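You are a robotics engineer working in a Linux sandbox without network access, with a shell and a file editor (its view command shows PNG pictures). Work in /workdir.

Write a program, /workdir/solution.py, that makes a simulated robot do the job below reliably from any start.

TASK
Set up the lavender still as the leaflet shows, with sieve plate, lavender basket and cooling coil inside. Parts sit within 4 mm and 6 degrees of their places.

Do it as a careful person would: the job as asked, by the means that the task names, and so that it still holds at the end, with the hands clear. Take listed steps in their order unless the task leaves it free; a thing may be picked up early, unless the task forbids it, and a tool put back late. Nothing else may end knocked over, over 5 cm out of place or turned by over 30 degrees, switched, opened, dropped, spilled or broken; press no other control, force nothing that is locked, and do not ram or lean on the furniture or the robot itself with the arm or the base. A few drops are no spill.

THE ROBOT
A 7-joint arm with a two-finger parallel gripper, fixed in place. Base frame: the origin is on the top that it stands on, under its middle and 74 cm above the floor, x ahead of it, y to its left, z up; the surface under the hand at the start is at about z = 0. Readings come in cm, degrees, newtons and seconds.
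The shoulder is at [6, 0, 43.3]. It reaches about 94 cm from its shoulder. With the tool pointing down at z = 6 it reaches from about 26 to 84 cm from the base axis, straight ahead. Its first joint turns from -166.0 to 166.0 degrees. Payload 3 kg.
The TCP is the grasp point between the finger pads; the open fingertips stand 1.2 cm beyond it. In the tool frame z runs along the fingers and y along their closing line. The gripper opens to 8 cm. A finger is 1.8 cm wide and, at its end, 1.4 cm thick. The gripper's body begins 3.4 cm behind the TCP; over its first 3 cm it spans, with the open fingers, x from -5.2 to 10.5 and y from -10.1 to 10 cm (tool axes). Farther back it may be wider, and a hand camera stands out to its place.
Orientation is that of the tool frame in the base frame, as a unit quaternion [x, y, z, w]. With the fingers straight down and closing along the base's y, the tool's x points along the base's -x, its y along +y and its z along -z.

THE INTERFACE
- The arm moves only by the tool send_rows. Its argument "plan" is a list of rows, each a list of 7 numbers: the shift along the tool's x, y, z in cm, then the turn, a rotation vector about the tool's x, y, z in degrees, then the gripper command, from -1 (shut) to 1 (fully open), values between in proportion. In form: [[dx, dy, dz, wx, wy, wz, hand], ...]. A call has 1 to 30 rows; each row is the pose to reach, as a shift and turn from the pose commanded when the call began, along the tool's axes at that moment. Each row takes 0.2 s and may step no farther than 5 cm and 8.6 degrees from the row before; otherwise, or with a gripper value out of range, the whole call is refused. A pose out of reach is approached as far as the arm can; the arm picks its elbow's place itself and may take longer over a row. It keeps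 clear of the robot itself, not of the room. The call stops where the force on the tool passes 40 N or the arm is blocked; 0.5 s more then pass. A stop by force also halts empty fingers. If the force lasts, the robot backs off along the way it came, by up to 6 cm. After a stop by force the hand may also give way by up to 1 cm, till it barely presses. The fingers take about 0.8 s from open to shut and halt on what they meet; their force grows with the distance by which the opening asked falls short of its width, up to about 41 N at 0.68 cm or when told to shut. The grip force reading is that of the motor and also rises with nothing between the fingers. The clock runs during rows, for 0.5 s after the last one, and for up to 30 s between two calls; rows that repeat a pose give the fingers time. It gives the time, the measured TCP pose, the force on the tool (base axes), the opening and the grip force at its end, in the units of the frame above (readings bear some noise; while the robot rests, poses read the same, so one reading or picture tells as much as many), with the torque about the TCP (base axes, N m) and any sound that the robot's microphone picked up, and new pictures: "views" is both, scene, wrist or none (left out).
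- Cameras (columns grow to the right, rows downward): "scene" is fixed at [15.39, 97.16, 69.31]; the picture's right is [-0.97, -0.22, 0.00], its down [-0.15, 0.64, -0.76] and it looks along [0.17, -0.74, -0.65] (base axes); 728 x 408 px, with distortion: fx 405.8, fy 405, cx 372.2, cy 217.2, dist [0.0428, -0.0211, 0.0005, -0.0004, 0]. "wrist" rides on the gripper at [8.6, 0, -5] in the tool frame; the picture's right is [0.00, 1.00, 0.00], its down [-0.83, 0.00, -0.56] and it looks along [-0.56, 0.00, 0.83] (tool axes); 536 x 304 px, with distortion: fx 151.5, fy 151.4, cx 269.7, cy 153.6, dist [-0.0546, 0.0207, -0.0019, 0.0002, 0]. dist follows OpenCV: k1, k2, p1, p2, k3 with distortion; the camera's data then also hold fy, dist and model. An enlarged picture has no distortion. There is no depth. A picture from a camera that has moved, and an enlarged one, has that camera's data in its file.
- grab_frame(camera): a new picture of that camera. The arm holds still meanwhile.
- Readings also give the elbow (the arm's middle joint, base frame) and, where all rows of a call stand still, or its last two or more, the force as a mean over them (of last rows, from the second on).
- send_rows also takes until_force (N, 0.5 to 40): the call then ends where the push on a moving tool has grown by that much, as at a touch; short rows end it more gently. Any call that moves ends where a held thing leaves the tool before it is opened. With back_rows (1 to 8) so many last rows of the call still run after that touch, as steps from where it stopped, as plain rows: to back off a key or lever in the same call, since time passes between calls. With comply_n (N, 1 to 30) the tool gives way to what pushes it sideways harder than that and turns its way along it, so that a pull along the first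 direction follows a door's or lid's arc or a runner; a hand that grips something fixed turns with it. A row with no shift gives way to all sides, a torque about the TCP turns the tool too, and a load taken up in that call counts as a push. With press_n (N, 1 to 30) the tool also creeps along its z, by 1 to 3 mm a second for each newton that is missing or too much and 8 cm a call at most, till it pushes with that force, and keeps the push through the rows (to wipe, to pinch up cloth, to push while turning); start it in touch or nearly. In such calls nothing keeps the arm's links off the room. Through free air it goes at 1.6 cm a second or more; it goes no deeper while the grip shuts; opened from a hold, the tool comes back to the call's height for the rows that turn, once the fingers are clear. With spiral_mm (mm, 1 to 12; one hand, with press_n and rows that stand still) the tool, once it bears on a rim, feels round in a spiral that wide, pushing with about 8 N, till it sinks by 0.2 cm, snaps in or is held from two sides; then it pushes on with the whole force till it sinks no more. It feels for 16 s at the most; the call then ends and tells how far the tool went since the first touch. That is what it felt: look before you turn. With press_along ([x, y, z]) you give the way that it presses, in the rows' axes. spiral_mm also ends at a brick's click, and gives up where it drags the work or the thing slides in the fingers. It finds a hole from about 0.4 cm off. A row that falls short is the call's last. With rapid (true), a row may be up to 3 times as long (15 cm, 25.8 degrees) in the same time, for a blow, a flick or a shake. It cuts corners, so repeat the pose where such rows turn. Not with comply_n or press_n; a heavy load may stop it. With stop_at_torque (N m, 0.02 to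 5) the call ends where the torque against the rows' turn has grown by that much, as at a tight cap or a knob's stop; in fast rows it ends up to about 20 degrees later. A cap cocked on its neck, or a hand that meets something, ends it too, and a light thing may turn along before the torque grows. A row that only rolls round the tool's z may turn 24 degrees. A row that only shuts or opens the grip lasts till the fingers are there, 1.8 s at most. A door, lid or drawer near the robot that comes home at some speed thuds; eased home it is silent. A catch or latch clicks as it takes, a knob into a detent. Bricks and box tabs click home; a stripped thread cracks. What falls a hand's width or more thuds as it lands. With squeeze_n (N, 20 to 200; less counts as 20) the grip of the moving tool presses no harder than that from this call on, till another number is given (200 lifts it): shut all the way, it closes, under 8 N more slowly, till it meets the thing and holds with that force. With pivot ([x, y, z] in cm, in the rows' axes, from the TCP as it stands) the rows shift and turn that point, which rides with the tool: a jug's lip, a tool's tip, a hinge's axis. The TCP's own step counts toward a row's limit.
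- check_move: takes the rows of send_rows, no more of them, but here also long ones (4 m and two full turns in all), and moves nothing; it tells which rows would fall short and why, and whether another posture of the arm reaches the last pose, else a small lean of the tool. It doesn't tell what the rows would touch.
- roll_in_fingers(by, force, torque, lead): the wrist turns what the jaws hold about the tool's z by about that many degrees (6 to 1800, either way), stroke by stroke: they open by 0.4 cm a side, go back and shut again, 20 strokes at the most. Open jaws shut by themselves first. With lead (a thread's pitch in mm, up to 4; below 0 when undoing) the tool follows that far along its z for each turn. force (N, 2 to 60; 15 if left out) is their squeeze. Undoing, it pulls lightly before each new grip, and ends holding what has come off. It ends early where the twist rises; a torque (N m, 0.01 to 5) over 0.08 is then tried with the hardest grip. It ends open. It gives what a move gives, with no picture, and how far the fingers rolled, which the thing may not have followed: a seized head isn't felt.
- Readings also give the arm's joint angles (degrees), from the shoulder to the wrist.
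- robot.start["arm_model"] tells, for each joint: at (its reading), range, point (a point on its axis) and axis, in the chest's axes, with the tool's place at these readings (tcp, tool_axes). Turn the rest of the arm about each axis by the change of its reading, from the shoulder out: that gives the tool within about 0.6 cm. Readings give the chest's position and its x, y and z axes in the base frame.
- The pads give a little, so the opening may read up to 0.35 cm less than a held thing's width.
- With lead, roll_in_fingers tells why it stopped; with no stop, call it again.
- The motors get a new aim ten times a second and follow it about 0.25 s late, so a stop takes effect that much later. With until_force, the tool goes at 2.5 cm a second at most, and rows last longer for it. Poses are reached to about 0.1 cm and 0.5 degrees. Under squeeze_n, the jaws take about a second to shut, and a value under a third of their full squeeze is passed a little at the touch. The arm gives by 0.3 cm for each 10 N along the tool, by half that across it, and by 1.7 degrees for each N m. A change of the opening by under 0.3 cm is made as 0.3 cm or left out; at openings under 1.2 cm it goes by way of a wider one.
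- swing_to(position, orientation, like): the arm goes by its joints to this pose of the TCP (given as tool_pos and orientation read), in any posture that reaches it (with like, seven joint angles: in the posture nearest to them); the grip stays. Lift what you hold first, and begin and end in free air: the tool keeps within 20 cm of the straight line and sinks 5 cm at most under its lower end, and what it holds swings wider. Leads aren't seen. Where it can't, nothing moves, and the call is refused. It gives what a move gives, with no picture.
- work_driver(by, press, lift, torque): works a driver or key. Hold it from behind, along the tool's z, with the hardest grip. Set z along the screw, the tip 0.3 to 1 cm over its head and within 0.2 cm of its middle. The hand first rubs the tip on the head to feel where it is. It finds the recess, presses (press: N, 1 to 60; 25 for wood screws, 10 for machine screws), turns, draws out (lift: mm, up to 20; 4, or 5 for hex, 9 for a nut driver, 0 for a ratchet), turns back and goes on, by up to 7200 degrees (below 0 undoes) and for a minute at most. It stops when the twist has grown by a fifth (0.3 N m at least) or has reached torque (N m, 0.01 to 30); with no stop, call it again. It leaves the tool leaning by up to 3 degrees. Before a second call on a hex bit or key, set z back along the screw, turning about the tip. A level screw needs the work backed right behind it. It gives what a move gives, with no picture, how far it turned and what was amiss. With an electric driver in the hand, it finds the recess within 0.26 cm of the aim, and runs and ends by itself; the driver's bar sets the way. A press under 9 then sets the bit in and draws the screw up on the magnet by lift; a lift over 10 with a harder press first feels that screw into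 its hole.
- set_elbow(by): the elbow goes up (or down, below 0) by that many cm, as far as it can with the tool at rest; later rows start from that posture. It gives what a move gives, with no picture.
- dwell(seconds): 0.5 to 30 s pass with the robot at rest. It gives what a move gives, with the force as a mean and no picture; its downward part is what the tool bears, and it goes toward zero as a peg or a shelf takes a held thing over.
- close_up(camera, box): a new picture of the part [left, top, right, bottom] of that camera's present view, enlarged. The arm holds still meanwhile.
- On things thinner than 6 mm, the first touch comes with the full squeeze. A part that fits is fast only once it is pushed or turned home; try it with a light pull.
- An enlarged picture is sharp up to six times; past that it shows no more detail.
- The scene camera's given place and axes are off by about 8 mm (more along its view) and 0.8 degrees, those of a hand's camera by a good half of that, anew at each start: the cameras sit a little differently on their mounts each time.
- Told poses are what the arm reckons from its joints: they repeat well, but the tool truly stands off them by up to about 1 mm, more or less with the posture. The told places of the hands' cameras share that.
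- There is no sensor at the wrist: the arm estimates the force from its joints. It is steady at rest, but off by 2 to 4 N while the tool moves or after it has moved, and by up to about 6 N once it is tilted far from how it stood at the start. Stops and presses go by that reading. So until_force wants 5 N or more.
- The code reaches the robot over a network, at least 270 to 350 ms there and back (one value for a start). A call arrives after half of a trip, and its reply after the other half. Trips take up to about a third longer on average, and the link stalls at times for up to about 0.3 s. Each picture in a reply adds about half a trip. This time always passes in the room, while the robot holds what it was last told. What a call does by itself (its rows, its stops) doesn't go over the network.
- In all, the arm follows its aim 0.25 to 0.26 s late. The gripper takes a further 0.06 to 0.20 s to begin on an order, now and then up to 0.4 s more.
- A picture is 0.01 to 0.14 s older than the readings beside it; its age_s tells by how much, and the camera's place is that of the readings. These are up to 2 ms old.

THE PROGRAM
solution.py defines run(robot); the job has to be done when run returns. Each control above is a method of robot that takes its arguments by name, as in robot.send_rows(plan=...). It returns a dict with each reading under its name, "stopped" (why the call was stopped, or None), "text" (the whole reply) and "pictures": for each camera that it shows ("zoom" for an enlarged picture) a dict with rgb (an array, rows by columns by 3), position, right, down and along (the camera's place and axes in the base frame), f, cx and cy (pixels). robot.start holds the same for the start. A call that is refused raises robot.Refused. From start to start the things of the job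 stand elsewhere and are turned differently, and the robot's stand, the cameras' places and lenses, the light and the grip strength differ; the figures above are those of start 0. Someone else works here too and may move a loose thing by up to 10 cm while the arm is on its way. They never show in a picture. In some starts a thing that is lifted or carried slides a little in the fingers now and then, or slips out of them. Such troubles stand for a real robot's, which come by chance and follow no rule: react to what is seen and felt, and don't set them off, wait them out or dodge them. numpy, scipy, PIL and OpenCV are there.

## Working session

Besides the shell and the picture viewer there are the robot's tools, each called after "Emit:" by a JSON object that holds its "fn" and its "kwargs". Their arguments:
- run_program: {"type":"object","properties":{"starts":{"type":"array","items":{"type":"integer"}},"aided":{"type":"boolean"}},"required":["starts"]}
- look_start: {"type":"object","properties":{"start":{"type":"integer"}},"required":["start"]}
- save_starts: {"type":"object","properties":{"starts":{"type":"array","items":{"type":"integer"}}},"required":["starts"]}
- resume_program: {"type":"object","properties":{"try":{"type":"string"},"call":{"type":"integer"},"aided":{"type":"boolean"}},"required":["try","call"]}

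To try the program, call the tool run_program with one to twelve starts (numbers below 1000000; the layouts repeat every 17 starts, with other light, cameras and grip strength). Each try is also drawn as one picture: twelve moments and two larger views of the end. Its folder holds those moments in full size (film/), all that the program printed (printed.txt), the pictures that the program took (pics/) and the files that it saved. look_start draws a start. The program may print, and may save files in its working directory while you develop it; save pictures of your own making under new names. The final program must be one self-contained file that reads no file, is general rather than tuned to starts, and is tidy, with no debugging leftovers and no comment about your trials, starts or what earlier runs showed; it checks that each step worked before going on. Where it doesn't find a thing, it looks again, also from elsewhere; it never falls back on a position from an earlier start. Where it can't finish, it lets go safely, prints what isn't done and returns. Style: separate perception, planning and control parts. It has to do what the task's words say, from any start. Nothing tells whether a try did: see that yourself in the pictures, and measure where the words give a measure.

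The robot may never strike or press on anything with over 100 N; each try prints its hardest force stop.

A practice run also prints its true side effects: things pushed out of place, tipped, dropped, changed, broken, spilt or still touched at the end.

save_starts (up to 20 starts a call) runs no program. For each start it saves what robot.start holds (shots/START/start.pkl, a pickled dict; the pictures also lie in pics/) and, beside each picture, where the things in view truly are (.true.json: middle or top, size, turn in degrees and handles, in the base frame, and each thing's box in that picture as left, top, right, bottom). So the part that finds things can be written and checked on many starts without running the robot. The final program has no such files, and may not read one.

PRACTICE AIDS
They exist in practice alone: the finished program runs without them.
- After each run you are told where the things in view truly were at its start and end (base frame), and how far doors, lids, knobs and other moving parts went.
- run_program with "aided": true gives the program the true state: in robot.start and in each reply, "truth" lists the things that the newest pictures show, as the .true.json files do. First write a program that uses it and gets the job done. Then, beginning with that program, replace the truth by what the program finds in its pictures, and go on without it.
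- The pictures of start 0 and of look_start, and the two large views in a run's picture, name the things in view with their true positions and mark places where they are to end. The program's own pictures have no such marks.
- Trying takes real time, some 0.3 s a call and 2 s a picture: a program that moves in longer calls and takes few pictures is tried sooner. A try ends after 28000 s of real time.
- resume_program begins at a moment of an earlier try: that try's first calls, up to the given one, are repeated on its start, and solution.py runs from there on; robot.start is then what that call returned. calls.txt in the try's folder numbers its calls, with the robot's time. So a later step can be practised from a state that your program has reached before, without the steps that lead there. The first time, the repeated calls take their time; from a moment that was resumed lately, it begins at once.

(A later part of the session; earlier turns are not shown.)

```bash
cd /workdir && wc -l src/*.py dev/*.py && cat build.sh && cat dev/head.py
```

```text
    92 src/a_math.py
   104 src/b_kin.py
   207 src/c_shapes.py
   196 src/d_things.py
   206 src/e_fit.py
   174 src/f_find.py
   114 src/g_scene.py
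   253 src/h_plan.py
    98 src/i_arm.py
    35 dev/c1.py
    19 dev/common.py
    13 dev/d1.py
    25 dev/d2.py
    16 dev/d3.py
    17 dev/e1.py
    22 dev/e2.py
    32 dev/e3.py
    35 dev/e4.py
    49 dev/e5.py
    27 dev/e6.py
    14 dev/e7.py
    17 dev/e8.py
    19 dev/f1.py
    24 dev/f2.py
    81 dev/f3.py
    23 dev/f4.py
    11 dev/head.py
   171 dev/kk.py
     9 dev/lg.py
    15 dev/m0.py
    12 dev/mo.py
    29 dev/p1.py
    19 dev/rect.py
    49 dev/shapefit.py
    14 dev/t.py
    36 dev/worlds.py
    52 dev/xlib.py
    20 dev/xlib2.py
  2349 total
#!/bin/bash
# build.sh [extra dev file]  -> solution.py
cd /workdir; { cat dev/head.py; for f in src/*.py $1; do cat $f; echo; echo; done; } | python3 -c "
import sys,re; s=sys.stdin.read(); s=re.sub(r'\n{4,}','\n\n\n',s).rstrip('\n')+'\n'; open('solution.py','w').write(s)"
python3 -m py_compile solution.py && wc -l solution.py
import functools
import heapq
import itertools
import math
from collections import namedtuple

import cv2
import numpy as np
from scipy.spatial import cKDTree
from scipy.spatial.transform import Rotation
```

```bash
cd /workdir && cat src/a_*.py src/b_*.py src/c_*.py
```

```text
# ======================================================================
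# Frames and small helpers (cm, degrees, newtons)
# ======================================================================

UP = np.array([0.0, 0.0, 1.0])


def unit(v):
    v = np.asarray(v, float)
    return v / np.maximum(np.linalg.norm(v, axis=-1, keepdims=True), 1e-12)


def wrap(angle, period=360.0):
    return (angle + period / 2) % period - period / 2


def heading(v):
    return math.degrees(math.atan2(v[1], v[0]))


def level(angle):
    """The horizontal unit vector with this heading."""
    a = math.radians(angle)
    return np.array([math.cos(a), math.sin(a), 0.0])


def frame(position=(0, 0, 0), rotation=None):
    T = np.eye(4)
    T[:3, 3] = position
    if rotation is not None:
        T[:3, :3] = rotation
    return T


def rotation_of(vector):
    """Rotation matrix of a rotation vector in degrees."""
    return cv2.Rodrigues(np.radians(np.asarray(vector, float)))[0]


def vector_of(rotation):
    return Rotation.from_matrix(rotation).as_rotvec(degrees=True)


def turn(x=0.0, y=0.0, z=0.0):
    return frame(rotation=rotation_of((x, y, z)))


def shift(x=0.0, y=0.0, z=0.0):
    return frame((x, y, z))


def inverse(T):
    return frame(-T[:3, :3].T @ T[:3, 3], T[:3, :3].T)


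def apply(T, points):
    return np.asarray(points) @ T[:3, :3].T + T[:3, 3]


def moved(T, offset):
    return frame(T[:3, 3] + offset, T[:3, :3])


def swing(a, b):
    """The smallest rotation that takes direction a to direction b."""
    a, b = unit(a), unit(b)
    axis = np.cross(a, b)
    if np.linalg.norm(axis) < 1e-9:
        axis = np.cross(a, np.eye(3)[np.argmin(np.abs(a))])
    return rotation_of(unit(axis) * angle_between(a, b))


def angle_between(a, b):
    return math.degrees(math.atan2(np.linalg.norm(np.cross(a, b)), np.dot(a, b)))


def gap(A, B):
    """Distance and angle between two poses."""
    cosine = (np.trace(A[:3, :3].T @ B[:3, :3]) - 1) / 2
    return np.linalg.norm(A[:3, 3] - B[:3, 3]), math.degrees(math.acos(np.clip(cosine, -1, 1)))


def between(A, B, share):
    vector = vector_of(A[:3, :3].T @ B[:3, :3])
    return frame(A[:3, 3] + share * (B[:3, 3] - A[:3, 3]), A[:3, :3] @ rotation_of(share * vector))


def tool_down(position, yaw=0.0, tilt=0.0):
    """A tool pose whose camera faces `yaw`; a positive tilt swings the fingers that way."""
    return frame(position) @ turn(z=yaw) @ turn(y=180.0 - tilt)


# ======================================================================
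# The arm's kinematics
# ======================================================================

class Kinematics:
    """Forward and inverse kinematics of the seven joints, in the angles that the robot reads out."""

    UPPER_ARM, ELBOW_OFFSET, FOREARM, WRIST_OFFSET, WRIST_TO_TCP = 31.6, 8.25, 38.4, 8.8, 20.7

    def __init__(self, start):
        model = start["arm_model"]
        self.shoulder = np.array(model["point"][0]) + np.array(start["chest position"])
        self.low, self.high = np.array(model["range"], float).T

    def frames(self, joints):
        """The frames after each joint and the tool's frame: [..., 8, 4, 4]."""
        joints = np.radians(np.asarray(joints, float))
        steps = (((0, 0, 0), 2, 1), ((0, 0, 0), 1, 1), ((0, 0, self.UPPER_ARM), 2, 1),
                 ((self.ELBOW_OFFSET, 0, 0), 1, 1), ((-self.ELBOW_OFFSET, 0, self.FOREARM), 2, 1),
                 ((0, 0, 0), 1, 1), ((-self.WRIST_OFFSET, 0, 0), 2, 1))
        T = frame(self.shoulder)
        result = []
        for k, (offset, axis, _) in enumerate(steps):
            link = np.broadcast_to(frame(offset), joints.shape[:-1] + (4, 4)).copy()
            i, j = (axis + 1) % 3, (axis + 2) % 3
            link[..., i, i] = link[..., j, j] = np.cos(joints[..., k])
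            link[..., j, i] = np.sin(joints[..., k])
            link[..., i, j] = -link[..., j, i]
            T = T @ link
            result.append(T)
        result.append(T @ shift(z=self.WRIST_TO_TCP))
        return np.stack(result, axis=-3)

    def tool(self, joints):
        return self.frames(joints)[..., 7, :, :]

    def solutions(self, poses, last):
        """Four solutions for each tool pose and angle of the last joint, [poses, 4 * angles, 7]; NaN where none is."""
        x, y, z, tcp = np.repeat(np.asarray(poses)[:, :3], len(last), axis=0).transpose(2, 0, 1)
        q7 = np.radians(np.tile(last, len(poses)))
        x6 = np.cos(q7)[:, None] * x - np.sin(q7)[:, None] * y
        y6 = np.cross(z, x6)
        wrist = tcp - self.WRIST_TO_TCP * z + self.WRIST_OFFSET * x6 - self.shoulder
        span = np.linalg.norm(wrist, axis=1)
        a, upper, fore = self.ELBOW_OFFSET, self.UPPER_ARM, self.FOREARM
        l1, l2 = math.hypot(a, upper), math.hypot(a, fore)
        with np.errstate(invalid="ignore"):
            q4 = np.arccos((span ** 2 - l1 ** 2 - l2 ** 2) / (2 * l1 * l2)) + math.atan2(a, upper) + math.atan2(a, fore)
            along = fore + upper * np.cos(q4) + a * np.sin(q4)
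            across = -a - upper * np.sin(q4) + a * np.cos(q4)
            wz, wx = np.sum(wrist * z, axis=1), np.sum(wrist * x6, axis=1)
            spread = np.arccos(along / np.hypot(wz, wx))
        found = []
        for side in (1, -1):
            q6 = np.arctan2(-wx, wz) + side * spread
            z5 = np.cos(q6)[:, None] * z - np.sin(q6)[:, None] * x6
            x4 = (wrist - along[:, None] * z5) / across[:, None]
            y4 = np.cross(z5, x4)
            q5 = np.arctan2(-np.sum(y6 * x4, axis=1), np.sum(y6 * y4, axis=1))
            z3 = np.cos(q4)[:, None] * z5 - np.sin(q4)[:, None] * x4
            for lean in (1, -1):
                q1 = np.arctan2(lean * z3[:, 1], lean * z3[:, 0])
                q2 = lean * np.arccos(np.clip(z3[:, 2], -1, 1))
                y2 = np.stack([-np.sin(q1), np.cos(q1), 0 * q1], axis=1)
                q3 = np.arctan2(-np.sum(y4 * np.cross(y2, z3), axis=1), np.sum(y4 * y2, axis=1))
                found.append(np.stack([q1, q2, q3, q4, q5, q6, q7], axis=1).reshape(len(poses), -1, 7))
        q = np.degrees(np.concatenate(found, axis=1))
        q[..., 5] = wrap(q[..., 5] - 73) + 73
        return q

    def postures(self, T, last=None):
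        """The postures that reach the tool pose T, at these angles of the last joint or all along its range."""
        q = self.solutions([T], np.arange(self.low[6], self.high[6], 2.0) if last is None else last)[0]
        return q[self.margin(q) >= 0]

    def least_costs(self, poses, cost):
        """For each pose, roughly the least `cost(postures)`; infinite where it is out of reach."""
        q = self.solutions(poses, np.arange(self.low[6], self.high[6], 4.0))
        with np.errstate(invalid="ignore"):
            untwist = q[..., 2] * np.clip(1.3 - np.abs(q[..., 1]) / 12, 0, 1)
            q[..., 0], q[..., 2] = wrap(q[..., 0] + untwist), q[..., 2] - untwist
            return np.where(self.margin(q) >= 0, cost(q), np.inf).min(axis=1)

    def best(self, T, cost):
        """The posture at T for which `cost(postures)` is least, or None."""
        found = self.postures(T)
        if not len(found):
            return None
        seeds = found[np.argsort(cost(found))[:3], 6]
        upright = found[np.argmin(np.abs(found[:, 1])), 6]
        found = self.postures(T, np.add.outer([*seeds, upright], np.linspace(-2, 2, 21)).ravel())
        return found[np.argmin(cost(found))]

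    def strain(self, joints):
        """A cost for twisted postures and for joints near their ends."""
        slack = np.minimum(joints - self.low, self.high - joints)
        tight = np.maximum(1 - slack / (25, 20, 25, 12, 25, 20, 20), 0)
        return 6 * np.sum(tight ** 2, axis=-1) + (joints[..., 2] / 45) ** 2 + (joints[..., 4] / 110) ** 2

    def margin(self, joints):
        """How far the joint nearest to one of its ends is from it."""
        return np.minimum(joints - self.low, self.high - joints).min(axis=-1)


# ======================================================================
# Shapes: they give their edges, stop rays and tell distances
# ======================================================================

TABLE, COPPER, BRASS, STEEL, WHITE, IRON, PURPLE, BLUE, WOOD, CLAY, GLASS, PRINT, HAND = range(13)


class Lathe:
    """A turned shape. The outline runs out along the bottom, up the outside and down the inside,
    as (radius, height) pairs; a material among them holds from the next pair on."""

    def __init__(self, *outline, at=None, rims=True):
        corners, materials, material = [], [], None
        for item in outline:
            if isinstance(item, tuple):
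                corners.append(item)
                materials.append(material)
            else:
                material = item
        self.at = np.eye(4) if at is None else at
        self.rims = rims
        self.start = np.array(corners, float)
        self.step = np.roll(self.start, -1, axis=0) - self.start
        self.materials = np.array(materials)
        real = self.start[:, 0] + np.abs(self.step[:, 0]) > 0
        self.start, self.step, self.materials = self.start[real], self.step[real], self.materials[real]
        self.length = np.linalg.norm(self.step, axis=1)
        self.normal = self.step[:, ::-1] * [1, -1] / self.length[:, None]
        radii, heights = np.array(corners, float).T
        self.middle = apply(self.at, [0, 0, (heights.min() + heights.max()) / 2])
        self.reach = math.hypot(radii.max(), np.ptp(heights) / 2)
        self.corners = np.concatenate([np.outer(radii, level(a)) + np.outer(heights, UP) for a in range(0, 360, 15)])

    def edges(self, eye, spacing):
        """Points on the rims and the outline as seen from `eye`, their tangents, and directions off the surface."""
        out, bearing = math.hypot(eye[0], eye[1]), math.atan2(eye[1], eye[0])
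        rows = []
        for k, ((r, z), normal) in enumerate(zip(self.start, self.normal)):
            if self.rims and r > 0:
                a = np.linspace(0, 2 * np.pi, max(8, int(2 * np.pi * r / spacing)), endpoint=False)
                sight = np.stack([out * np.cos(a - bearing) - r, np.full(len(a), eye[2] - z)], axis=1)
                before = self.normal[k - 1]
                faces, faced = sight @ normal > 0, sight @ before > 0
                marked = normal @ before < 0.88 or self.materials[k] != self.materials[k - 1]
                convex = self.step[k] @ before < 0
                a = a[(faces & faced & marked) | ((faces != faced) & convex)]
                rows.append(self._ring(a, (r, z), None, unit(normal + before)))
            if normal[0] > 0.05 and out > 1e-6:
                cosine = (r - normal[1] * (eye[2] - z) / normal[0]) / out
                count = int(self.length[k] / spacing + 0.5)
                if abs(cosine) < 1 and count:
                    line = self.start[k] + np.outer((np.arange(count) + 0.5) / count, self.step[k])
                    for side in (-1, 1):
                        a = np.full(count, bearing + side * math.acos(cosine))
                        rows.append(self._ring(a, line.T, unit(self.step[k]), normal))
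        return np.concatenate(rows) if rows else np.zeros((0, 3, 3))

    @staticmethod
    def _ring(a, place, direction, off):
        def spun(rz):
            return np.stack([rz[0] * np.cos(a), rz[0] * np.sin(a), rz[1] + 0 * a], axis=1)
        tangent = np.stack([-np.sin(a), np.cos(a), 0 * a], axis=1) if direction is None else spun(direction)
        return np.stack([spun(place), tangent, spun(off)], axis=1)

    def cast(self, origins, rays):
        """Where each ray first meets the shape, in ray lengths, and the material there."""
        (r0, z0), (dr, dz) = self.start.T, self.step.T
        a = np.sum(rays[:, :2] ** 2, axis=1)[:, None]
        b = np.sum(rays[:, :2] * origins[:, :2], axis=1)[:, None]
        c = np.sum(origins[:, :2] ** 2, axis=1)[:, None]
        height = origins[:, 2:] - z0
        l0, l1 = dr * height + dz * r0, dr * rays[:, 2:]
        best = np.full(l0.shape, np.inf)
        with np.errstate(invalid="ignore", divide="ignore"):
            root = np.abs(dz) * np.sqrt(dz ** 2 * (b * b - a * c) + a * l0 ** 2 - 2 * b * l0 * l1 + c * l1 ** 2 + 1e-12)
            square, half = dz ** 2 * a - l1 ** 2, l0 * l1 - dz ** 2 * b
            for t in ((half + root) / square, (half - root) / square):
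                r, z = np.sqrt(np.abs(a * t * t + 2 * b * t + c)) - r0, height + t * rays[:, 2:]
                share = (r * dr + z * dz) / self.length ** 2
                hit = (t > 0) & (t < best) & (share >= 0) & (share <= 1) & (np.abs(r * dz - z * dr) < 1e-3)
                best = np.where(hit, t, best)
        first = best.argmin(axis=1)
        return best[np.arange(len(best)), first], self.materials[first]

    def distance(self, points):
        """Distance from the surface, negative within the material."""
        r = np.hypot(points[:, 0], points[:, 1])[:, None] - self.start[:, 0]
        z = points[:, 2:] - self.start[:, 1]
        dr, dz = self.step.T
        share = np.clip((r * dr + z * dz) / self.length ** 2, 0, 1)
        distance = np.hypot(r - share * dr, z - share * dz).min(axis=1)
        crossings = ((z < 0) != (z < dz)) & ((r * dz - z * dr) * dz < 0)
        return np.where(crossings.sum(axis=1) % 2 == 1, -distance, distance)

    def surface(self, spacing):
        rings = []
        for start, step, length in zip(self.start, self.step, self.length):
            count = math.ceil(length / spacing)
            for r, z in start + np.outer(np.arange(count) / count, step):
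                a = np.linspace(0, 2 * np.pi, math.ceil(2 * np.pi * r / spacing) + 1, endpoint=False)
                rings.append(np.stack([r * np.cos(a), r * np.sin(a), z + 0 * a], axis=1))
        return np.concatenate(rings)


def tube(material, radius, a, b):
    length = np.linalg.norm(np.subtract(b, a))
    return Lathe(material, (0, 0), (radius, 0), (radius, length), (0, length),
                 at=frame(a, swing(UP, np.subtract(b, a))), rims=False)


class Box:
    def __init__(self, material, x, y, z, at=None):
        low, high = np.sort([x, y, z], axis=1).T
        self.materials, self.half = np.array([material]), (high - low) / 2
        self.at = (np.eye(4) if at is None else at) @ frame((low + high) / 2)
        self.middle, self.reach = self.at[:3, 3], np.linalg.norm(self.half)
        self.corners = self.half * list(itertools.product((-1, 1), repeat=3))

    def edges(self, eye, spacing):
        rows = []
        for k in range(3):
            count = max(1, int(2 * self.half[k] / spacing))
            along = np.eye(3)[k]
            for signs in ((1, 1), (1, -1), (-1, 1), (-1, -1)):
                off = np.insert(np.array(signs, float), k, 0)
                line = off * self.half + np.outer((np.arange(count) + 0.5) / count * 2 - 1, along * self.half)
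                if np.any((eye - line[0]) * off > 0):
                    rows.append(np.stack([line, along + 0 * line, unit(off) + 0 * line], axis=1))
        return np.concatenate(rows) if rows else np.zeros((0, 3, 3))

    def cast(self, origins, rays):
        with np.errstate(divide="ignore", invalid="ignore"):
            a, b = (-self.half - origins) / rays, (self.half - origins) / rays
        enter, leave = np.minimum(a, b).max(axis=1), np.maximum(a, b).min(axis=1)
        return np.where((enter < leave) & (leave > 0), np.maximum(enter, 0), np.inf), self.materials.repeat(len(rays))

    def distance(self, points):
        beyond = np.abs(points) - self.half
        return np.linalg.norm(np.maximum(beyond, 0), axis=1) + np.minimum(beyond.max(axis=1), 0)

    def surface(self, spacing):
        axes = [np.linspace(-h, h, math.ceil(2 * h / spacing) + 1) for h in self.half]
        faces = [np.meshgrid(*[axis[[0, -1]] if k == flat else axis for k, axis in enumerate(axes)]) for flat in range(3)]
        return np.concatenate([np.stack(face, axis=-1).reshape(-1, 3) for face in faces])


class Body:
    """Shapes that are fixed to each other."""

    def __init__(self, *shapes):
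        self.shapes = shapes
        self._surfaces = {}
        self.corners = np.concatenate([apply(s.at, s.corners) for s in shapes])
        self.bounds = self.corners.min(axis=0), self.corners.max(axis=0)
        self.middle = (self.bounds[0] + self.bounds[1]) / 2
        self.reach = np.linalg.norm(self.corners - self.middle, axis=1).max()

    def edges(self, eye, spacing):
        """The edge points that the body itself does not hide from `eye`, and their tangents."""
        rows = []
        for shape in self.shapes:
            found = shape.edges(apply(inverse(shape.at), eye), spacing) @ shape.at[:3, :3].T
            found[:, 0] += shape.at[:3, 3]
            rows.append(found)
        points, tangents, off = np.concatenate(rows).transpose(1, 0, 2)
        lifted = points + 0.02 * off
        seen = self.cast(lifted, eye - lifted)[0] > 1
        return points[seen], tangents[seen]

    def cast(self, origins, rays):
        origins = np.broadcast_to(origins, rays.shape)
        first, material = np.full(len(rays), np.inf), np.full(len(rays), -1)
        directions = unit(rays)
        for shape in self.shapes:
            offset = shape.middle - origins
            aside = np.sum(offset ** 2, axis=1) - np.sum(offset * directions, axis=1) ** 2
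            near = np.flatnonzero(aside < shape.reach ** 2)
            if len(near):
                t, what = shape.cast(apply(inverse(shape.at), origins[near]), rays[near] @ shape.at[:3, :3])
                closer = t < first[near]
                first[near[closer]], material[near[closer]] = t[closer], what[closer]
        return first, material

    def distance(self, points):
        return functools.reduce(np.minimum, (s.distance(apply(inverse(s.at), points)) for s in self.shapes))

    def surface(self, spacing):
        if spacing not in self._surfaces:
            self._surfaces[spacing] = np.concatenate([apply(s.at, s.surface(spacing)) for s in self.shapes])
        return self._surfaces[spacing]


class Field:
    """A body's distances, tabled on a grid that reaches `beyond` it."""

    def __init__(self, body, cell, beyond=3.0):
        self.low, self.cell = (body.bounds[0] - beyond)[:, None].astype(np.float32), cell
        x, y, z = (np.arange(low - beyond, high + beyond + cell, cell) for low, high in zip(*body.bounds))
        self.values = np.array([body.distance(np.stack(np.meshgrid([a], y, z, indexing="ij"), axis=-1).reshape(-1, 3))
                                for a in x], np.float32).ravel()
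        self.last = np.array([[len(x) - 1], [len(y) - 1], [len(z) - 1]], np.float32)
        self.strides = np.array([len(y) * len(z), len(z), 1], np.float32)

    def nearest(self, columns):
        """The least distance of the points, which are the columns of an array."""
        cells = np.minimum(np.maximum(np.rint((columns - self.low) / self.cell), 0), self.last)
        return float(self.values.take((self.strides @ cells).astype(np.int32)).min(initial=np.inf))
```

```bash
cd /workdir && cat src/d_*.py
```

```text
# ======================================================================
# What is known beforehand: the robot's own shape and the shapes of the things
# ======================================================================

FINGERTIP, PAD_HALF_WIDTH, FULL_OPENING = 1.2, 0.9, 8.0
LENS = np.array([8.6, 0.0, -5.0])
GAZE = unit([-0.564, 0.0, 0.826])

PALM = Body(
    Box(HAND, (-1.85, 1.85), (-10.2, 10.2), (-3.4, -5.0)),
    Box(HAND, (-2.25, 2.25), (-10.4, 10.4), (-5.0, -7.0)),
    Box(HAND, (-2.8, 2.8), (-10.4, 10.4), (-7.0, -10.0)),
    Box(HAND, (-3.5, 3.5), (-10.0, 10.0), (-10.0, -15.0)),
    Box(HAND, (-5.3, -2.0), (-2.1, 2.1), (-4.3, -8.5)),
    Box(HAND, (-1.4, 1.4), (-1.4, 1.4), (-1.4, 1.4), at=shift(9.0, 0, -6.6) @ turn(y=-34)),
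    Box(HAND, (0, 6.5), (-0.7, 0.7), (-0.7, 0.7), at=shift(2.5, 0, -9.6) @ turn(y=-23)),
    tube(HAND, 4.8, (0, 0, -10.5), (0, 0, -18)),
)


@functools.lru_cache(maxsize=None)
def fingers_at(opening):
    """The fingers in the tool's frame when they are this far apart."""
    boxes = []
    for side in (0, 180):
        at = turn(z=side) @ shift(y=opening / 2)
        boxes += [Box(HAND, (-0.9, 0.9), (0, 1.45), (-0.7, FINGERTIP), at=at),
                  Box(HAND, (-1.0, 1.0), (-0.55, 0), (-2.2, 0), at=at @ shift(0, 1.45, -0.6) @ turn(x=33)),
                  Box(HAND, (-1.05, 1.05), (1.1, 2.65), (-3.4, -2.2), at=at)]
    return Body(*boxes)


PLINTH = Body(Box(IRON, (-20, 15), (-12.8, 22), (7, 10)), tube(IRON, 12.0, (0, 0, 0), (0, 0, 7)),
              tube(IRON, 3.5, (-16, 17.5, 10), (-16, 17.5, 100)), tube(HAND, 8.0, (5, 0, 10), (5, 0, 46)))


class Hold:
    """A stretch of a part, from `low` to `high` along the z of `at`, that the pads can squeeze along its y."""

    def __init__(self, width, low, high, at=None, cost=0.0):
        self.width, self.low, self.high, self.cost = width, low, high, cost
        self.at = np.eye(4) if at is None else at


class Kind:
    """A kind of thing. `period` is the turn after which it looks the same (0: round); `bulk` is the room it takes.

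    A part goes `depth` deep into its `seat`, a pose in the frame of the thing that it stands `on`.
    `weight` is its centre of mass, `rests` are the tilts in which it can lie on the table."""

    def __init__(self, name, body, period=0, bulk=None, on=None, seat=None, depth=0.0, holds=(), weight=0.0, rests=()):
        self.name, self.body, self.period, self.bulk = name, body, period, bulk or body
        self.on, self.seat, self.depth, self.holds, self.rests = on, seat, depth, holds, rests
        self.weight = np.array([0.0, 0.0, weight]) if np.isscalar(weight) else np.array(weight, float)

    def points(self):
        return self.bulk.surface(0.6 if self.on else 0.9 if self.bulk.reach < 25 else 2.5)

    def colours(self):
        """The materials by which it stands out from the table."""
        shapes = self.body.shapes if self.on else self.body.shapes[:1]
        materials = {material for shape in shapes for material in shape.materials}
        return list(materials - {STEEL, WHITE, IRON} or materials)

    def attitudes(self, tilt, step):
        """Its poses on the table at this tilt and at headings `step` apart, with its middle over the origin."""
        pose = turn(x=tilt)
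        middle = apply(pose, self.body.middle)
        pose = moved(pose, [-middle[0], -middle[1], -apply(pose, self.body.corners)[:, 2].min()])
        return [turn(z=yaw) @ pose for yaw in np.arange(0, (self.period or 1) if tilt % 180 == 0 else 360, step)]


BOILER_X, COOLER_X, BOARD_TOP, POST_ANGLES = -7.0, 9.0, 2.1, (90, 210, 330)
NECK_SPAN = COOLER_X - BOILER_X


def station(x, spread, shoulder, bore):
    """Three posts with pins round a brass ring."""
    z = BOARD_TOP
    posts = [Lathe(IRON, (0, z), (0.45, z), (0.45, shoulder), (0.23, shoulder), (0.23, shoulder + 1.2),
                   (0.12, shoulder + 1.45), (0, shoulder + 1.45), at=frame(level(a) * spread + [x, 0, 0]))
             for a in POST_ANGLES]
    return [Lathe(BRASS, (bore, z), (bore + 0.3, z), (bore + 0.3, z + 0.8), (bore, z + 0.8), at=shift(x)), *posts]


def ring_kind(name, inner, outer, spread, seat):
    lugs = [Lathe(IRON, (0.4, 0), (0.75, 0), (0.75, 1), (0.25, 1), (0.25, 0.2), at=frame(level(a) * spread))
            for a in POST_ANGLES]
    body = Body(Lathe(IRON, (inner, 0), (outer, 0), (outer, 1), (inner + 0.2, 1), (inner, 0.8)), *lugs)
    holds = [Hold(outer - inner, 0, 1, turn(z=aside) @ shift(y=-(inner + outer) / 2) @ turn(z=flip), abs(aside) / 100)
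             for aside in (0, -14, 14, -28, 28) for flip in (0, 180)]
    return Kind(name, body, 120, on="stand", seat=seat, depth=1.45, holds=holds, weight=0.5)


def swan_neck_body():
    bends = [(0, 0, 7.4), (5.05, 0, 7.85), (11.05, 0, 7.05), (15.5, 0, 5.6), (NECK_SPAN, 0, 3.8), (NECK_SPAN, 0, 1.8)]
    return Body(
        Lathe(BRASS, (0, 3.8), (0.42, 3.8), (0.55, 3.95), (0.55, 5.2), (1, 5.2), (1, 5.55), COPPER, (0.88, 5.55),
              BRASS, (0.88, 8.6), (0.88, 10.1), (0.52, 10.1), (0.35, 9.9), (0.35, 8), (0, 8)),
        Lathe(BRASS, (0, 0), (0.42, 0), (0.55, 0.15), (0.55, 1.4), (1, 1.4), (1, 1.8), (0, 1.8), at=shift(NECK_SPAN)),
        *[tube(COPPER, 0.64, a, b) for a, b in zip(bends, bends[1:])])


STAND = Kind("stand", Body(Box(WOOD, (-17, 17), (-8.5, 8.5), (0, BOARD_TOP)),
                           *station(BOILER_X, 5.8, 8.0, 2.7), *station(COOLER_X, 4.6, 12.0, 2.4)), 360)

# The parts, in the order of the leaflet.
PARTS = (
    Kind("spirit burner",
         Body(Lathe(BRASS, (0, 0), (2.3, 0), (2.5, 0.2), (2.5, 2.2), STEEL, (0.6, 3), (0.6, 3.8), WHITE, (0.3, 3.8),
                    (0.3, 4.4), (0.2, 4.5), (0, 4.5))),
         on="stand", seat=shift(BOILER_X, 0, BOARD_TOP), depth=0.8, weight=1.4, rests=(90, 130),
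         holds=[Hold(5.0, 0.4, 2.2), Hold(1.2, 3.0, 3.8)]),
    ring_kind("large ring", 4.0, 5.2, 5.8, shift(BOILER_X, 0, 8.0)),
    Kind("boiler",
         Body(Lathe(COPPER, (0, 0), (3.55, 0), (3.9, 0.45), (3.9, 0.8), (4.68, 0.8), (4.68, 1.2), (5, 2.2), (5, 3.4),
                    (4.3, 4.8), (2.9, 5.8), BRASS, (2.9, 6.2), (2.9, 7.8), (2.68, 7.8), COPPER, (2.6, 7.68), (2.6, 6.2),
                    (2, 6.2), (2, 5.8), (3, 4), (3, 0.5), (0, 0.5))),
         on="large ring", seat=shift(z=0.2), depth=0.8, weight=3.3, rests=(90, 115, 180),
         holds=[Hold(5.8, 5.8, 7.8)]),
    Kind("sieve plate",
         Body(Lathe(STEEL, (0, 0), (2.5, 0), (2.5, 0.18), (0.6, 0.18), (0.6, 2.3), (0.5, 2.4), (0, 2.4))),
         on="boiler", seat=shift(z=6.2), depth=1.6, weight=0.5, rests=(132,), holds=[Hold(1.2, 0.2, 2.4)]),
    Kind("short column",
         Body(Lathe(BRASS, (2.3, 0), (2.4, 0), (2.53, 0.15), (2.53, 1), (2.88, 1), COPPER, (2.87, 1.9), (2.85, 7.5),
                    (2.64, 7.5), (2.56, 7.35), (2.56, 1.95), (1.9, 1.95), (1.9, 1.6), (2.3, 1.6))),
         on="boiler", seat=shift(z=6.8), depth=1.0, weight=3.5, rests=(90, 180), holds=[Hold(5.7, 2.0, 7.5)]),
    Kind("lavender basket",
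         Body(Lathe(PURPLE, (0, 0), (2.22, 0), STEEL, (2.22, 3.85), (2.35, 3.85), (2.35, 4), PURPLE, (2.24, 4),
                    STEEL, (0.6, 4), (0.6, 7), (0.5, 7.1), (0, 7.1))),
         on="short column", seat=shift(z=1.95), depth=5.55, weight=2.4, rests=(90,),
         holds=[Hold(1.2, 4.0, 7.1), Hold(4.6, 0.2, 4.0, cost=3)]),
    Kind("onion dome",
         Body(Lathe(BRASS, (2.25, 0), (2.36, 0), (2.48, 0.15), (2.48, 1), (2.85, 1), COPPER, (2.85, 1.3), (3.4, 1.9),
                    (3.57, 2.65), (3.4, 3.5), (2.72, 4.3), BRASS, (1.09, 5.2), (1.09, 7), (0.82, 7), COPPER,
                    (0.63, 6.78), (0.63, 4.5), (2.25, 3))),
         on="short column", seat=shift(z=6.5), depth=1.0, weight=2.9, rests=(65, 123),
         holds=[Hold(2.15, 5.2, 7.0), Hold(7.1, 1.9, 3.5, cost=4)]),
    Kind("blue flask",
         Body(Lathe(BLUE, (0, 0), (2, 0), (2.2, 0.2), (2.2, 2.2), (1.15, 3.6), (1.15, 5.2), (0.9, 5.2), (0.8, 5.05),
                    (0.8, 3.4), (0, 3.4))),
         on="stand", seat=shift(COOLER_X, 0, BOARD_TOP), depth=0.8, weight=1.9, rests=(90, 109, 180),
         holds=[Hold(2.3, 3.6, 5.2), Hold(4.4, 0.2, 2.2, cost=3)]),
    Kind("funnel",
         Body(Lathe(WHITE, (0.39, 0), (0.63, 0), (0.75, 0.12), (0.75, 1.4), (1.2, 1.4), (2, 2.6), (2, 3.6), (1.68, 3.6),
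                    (1.68, 2.65), (0.39, 1.6))),
         on="blue flask", seat=shift(z=3.8), depth=1.4, weight=2.2, rests=(62, 90, 180),
         holds=[Hold(4.0, 2.6, 3.6), Hold(1.5, 0.1, 1.4, cost=3)]),
    ring_kind("small ring", 2.55, 4.0, 4.6, shift(COOLER_X, 0, 12.0)),
    Kind("tall cooler",
         Body(Lathe(COPPER, (0.42, 0), (2.25, 0), (2.45, 0.25), (2.45, 0.8), (2.86, 0.8), BRASS, (2.86, 2.72),
                    COPPER, (2.86, 2.88), BRASS, (2.86, 7.85), COPPER, (2.86, 8), (2.86, 10), (2.66, 10), (2.57, 9.85),
                    (2.57, 1.3), (1.33, 1.2), (0.42, 0.6))),
         on="small ring", seat=shift(z=0.2), depth=0.8, weight=4.3, rests=(90, 180), holds=[Hold(5.72, 1.0, 10.0)]),
    Kind("cooling coil",
         Body(Lathe(COPPER, (0, 0), (0.25, 0), (0.35, 0.1), BRASS, (0.35, 2.1), (1.17, 2.6), (1.17, 2.95), (0, 2.95)),
              tube(COPPER, 1.9, (0, 0, 3.6), (0, 0, 9.7)),
              Lathe(BRASS, (0, 11), (2.5, 11), (2.5, 11.3), (1.09, 11.3), (1.09, 14), (0.82, 14), (0.63, 13.78),
                    (0.63, 12), (0, 12))),
         on="tall cooler", seat=shift(z=-1.5), depth=11.5, weight=8.0, rests=(86,), holds=[Hold(2.15, 11.4, 14.0)]),
    Kind("swan neck", swan_neck_body(), 360, on="onion dome", seat=shift(z=1.8), depth=1.4, weight=(6.9, 0, 6.2),
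         rests=(90, -90),
         holds=[Hold(1.28, -0.9, 0.9, shift(7.0, 0, 7.6) @ turn(z=flip)) for flip in (0, 180)]),
    Kind("thermometer",
         Body(Lathe(STEEL, (0, 0), (0.18, 0), (0.3, 0.1), (0.3, 1.5), (1.67, 1.5), (1.67, 2.7), WHITE, (1.62, 2.8),
                    (0, 2.8))),
         on="swan neck", seat=shift(z=8.6), depth=1.5, weight=2.1, rests=(45, 90, 180), holds=[Hold(3.33, 1.5, 2.8)]),
)

# What else stands on the table. The wall is behind the leaflet.
PARTS_BOARD = Kind("parts board", Body(Box(WOOD, (-2.5, 18.5), (-9.5, 2.5), (0, 2)),
                                       Box(WOOD, (-2, 2), (-2, 2), (2, 5.8))), 360)
NECK_ON_BOARD = shift(z=0.6)
BOARD_HOLES = [shift(x, -7.0, 0.3) for x in (1.0, 8.0, 15.0)]
SHEET = Box(PRINT, (-21.1, 21.1), (0, 0.2), (0, 30.3), at=shift(0, -9.6, 0.2) @ turn(x=-29.5))
LEAFLET = Kind("leaflet", Body(SHEET), 360, bulk=Body(SHEET, Box(WHITE, (-21.1, 21.1), (-5, 9.7), (0, 8))))
WALL = Kind("wall", Body(Box(TABLE, (-30, 110), (9.5, 9.6), (0, 70))), 360)
PLANT = Kind("lavender plant",
             Body(Lathe(CLAY, (0, 0), (4, 0), (5.3, 8), (5.45, 10.3), (4.9, 10.3), IRON, (4.3, 8.2), (0, 8.2))),
             bulk=Body(Lathe(CLAY, (0, 0), (4, 0), (5.6, 10), (9.5, 17), (9.5, 32.5), (0, 32.5))))
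PHIAL = Kind("oil phial", Body(Lathe(GLASS, (0, 0), (1.7, 0), WHITE, (1.7, 1.3), GLASS, (1.7, 4.3), (1.7, 4.8),
                                     (0.9, 6.3), IRON, (0.9, 6.55), (0.9, 8), (0, 8))))


class Thing:
    """A thing of some kind; its pose is None while it is unknown."""

    def __init__(self, kind, pose=None):
        self.kind, self.name, self.pose, self.seated = kind, kind.name, pose, False

    @property
    def middle(self):
        return apply(self.pose, self.kind.body.middle)
```

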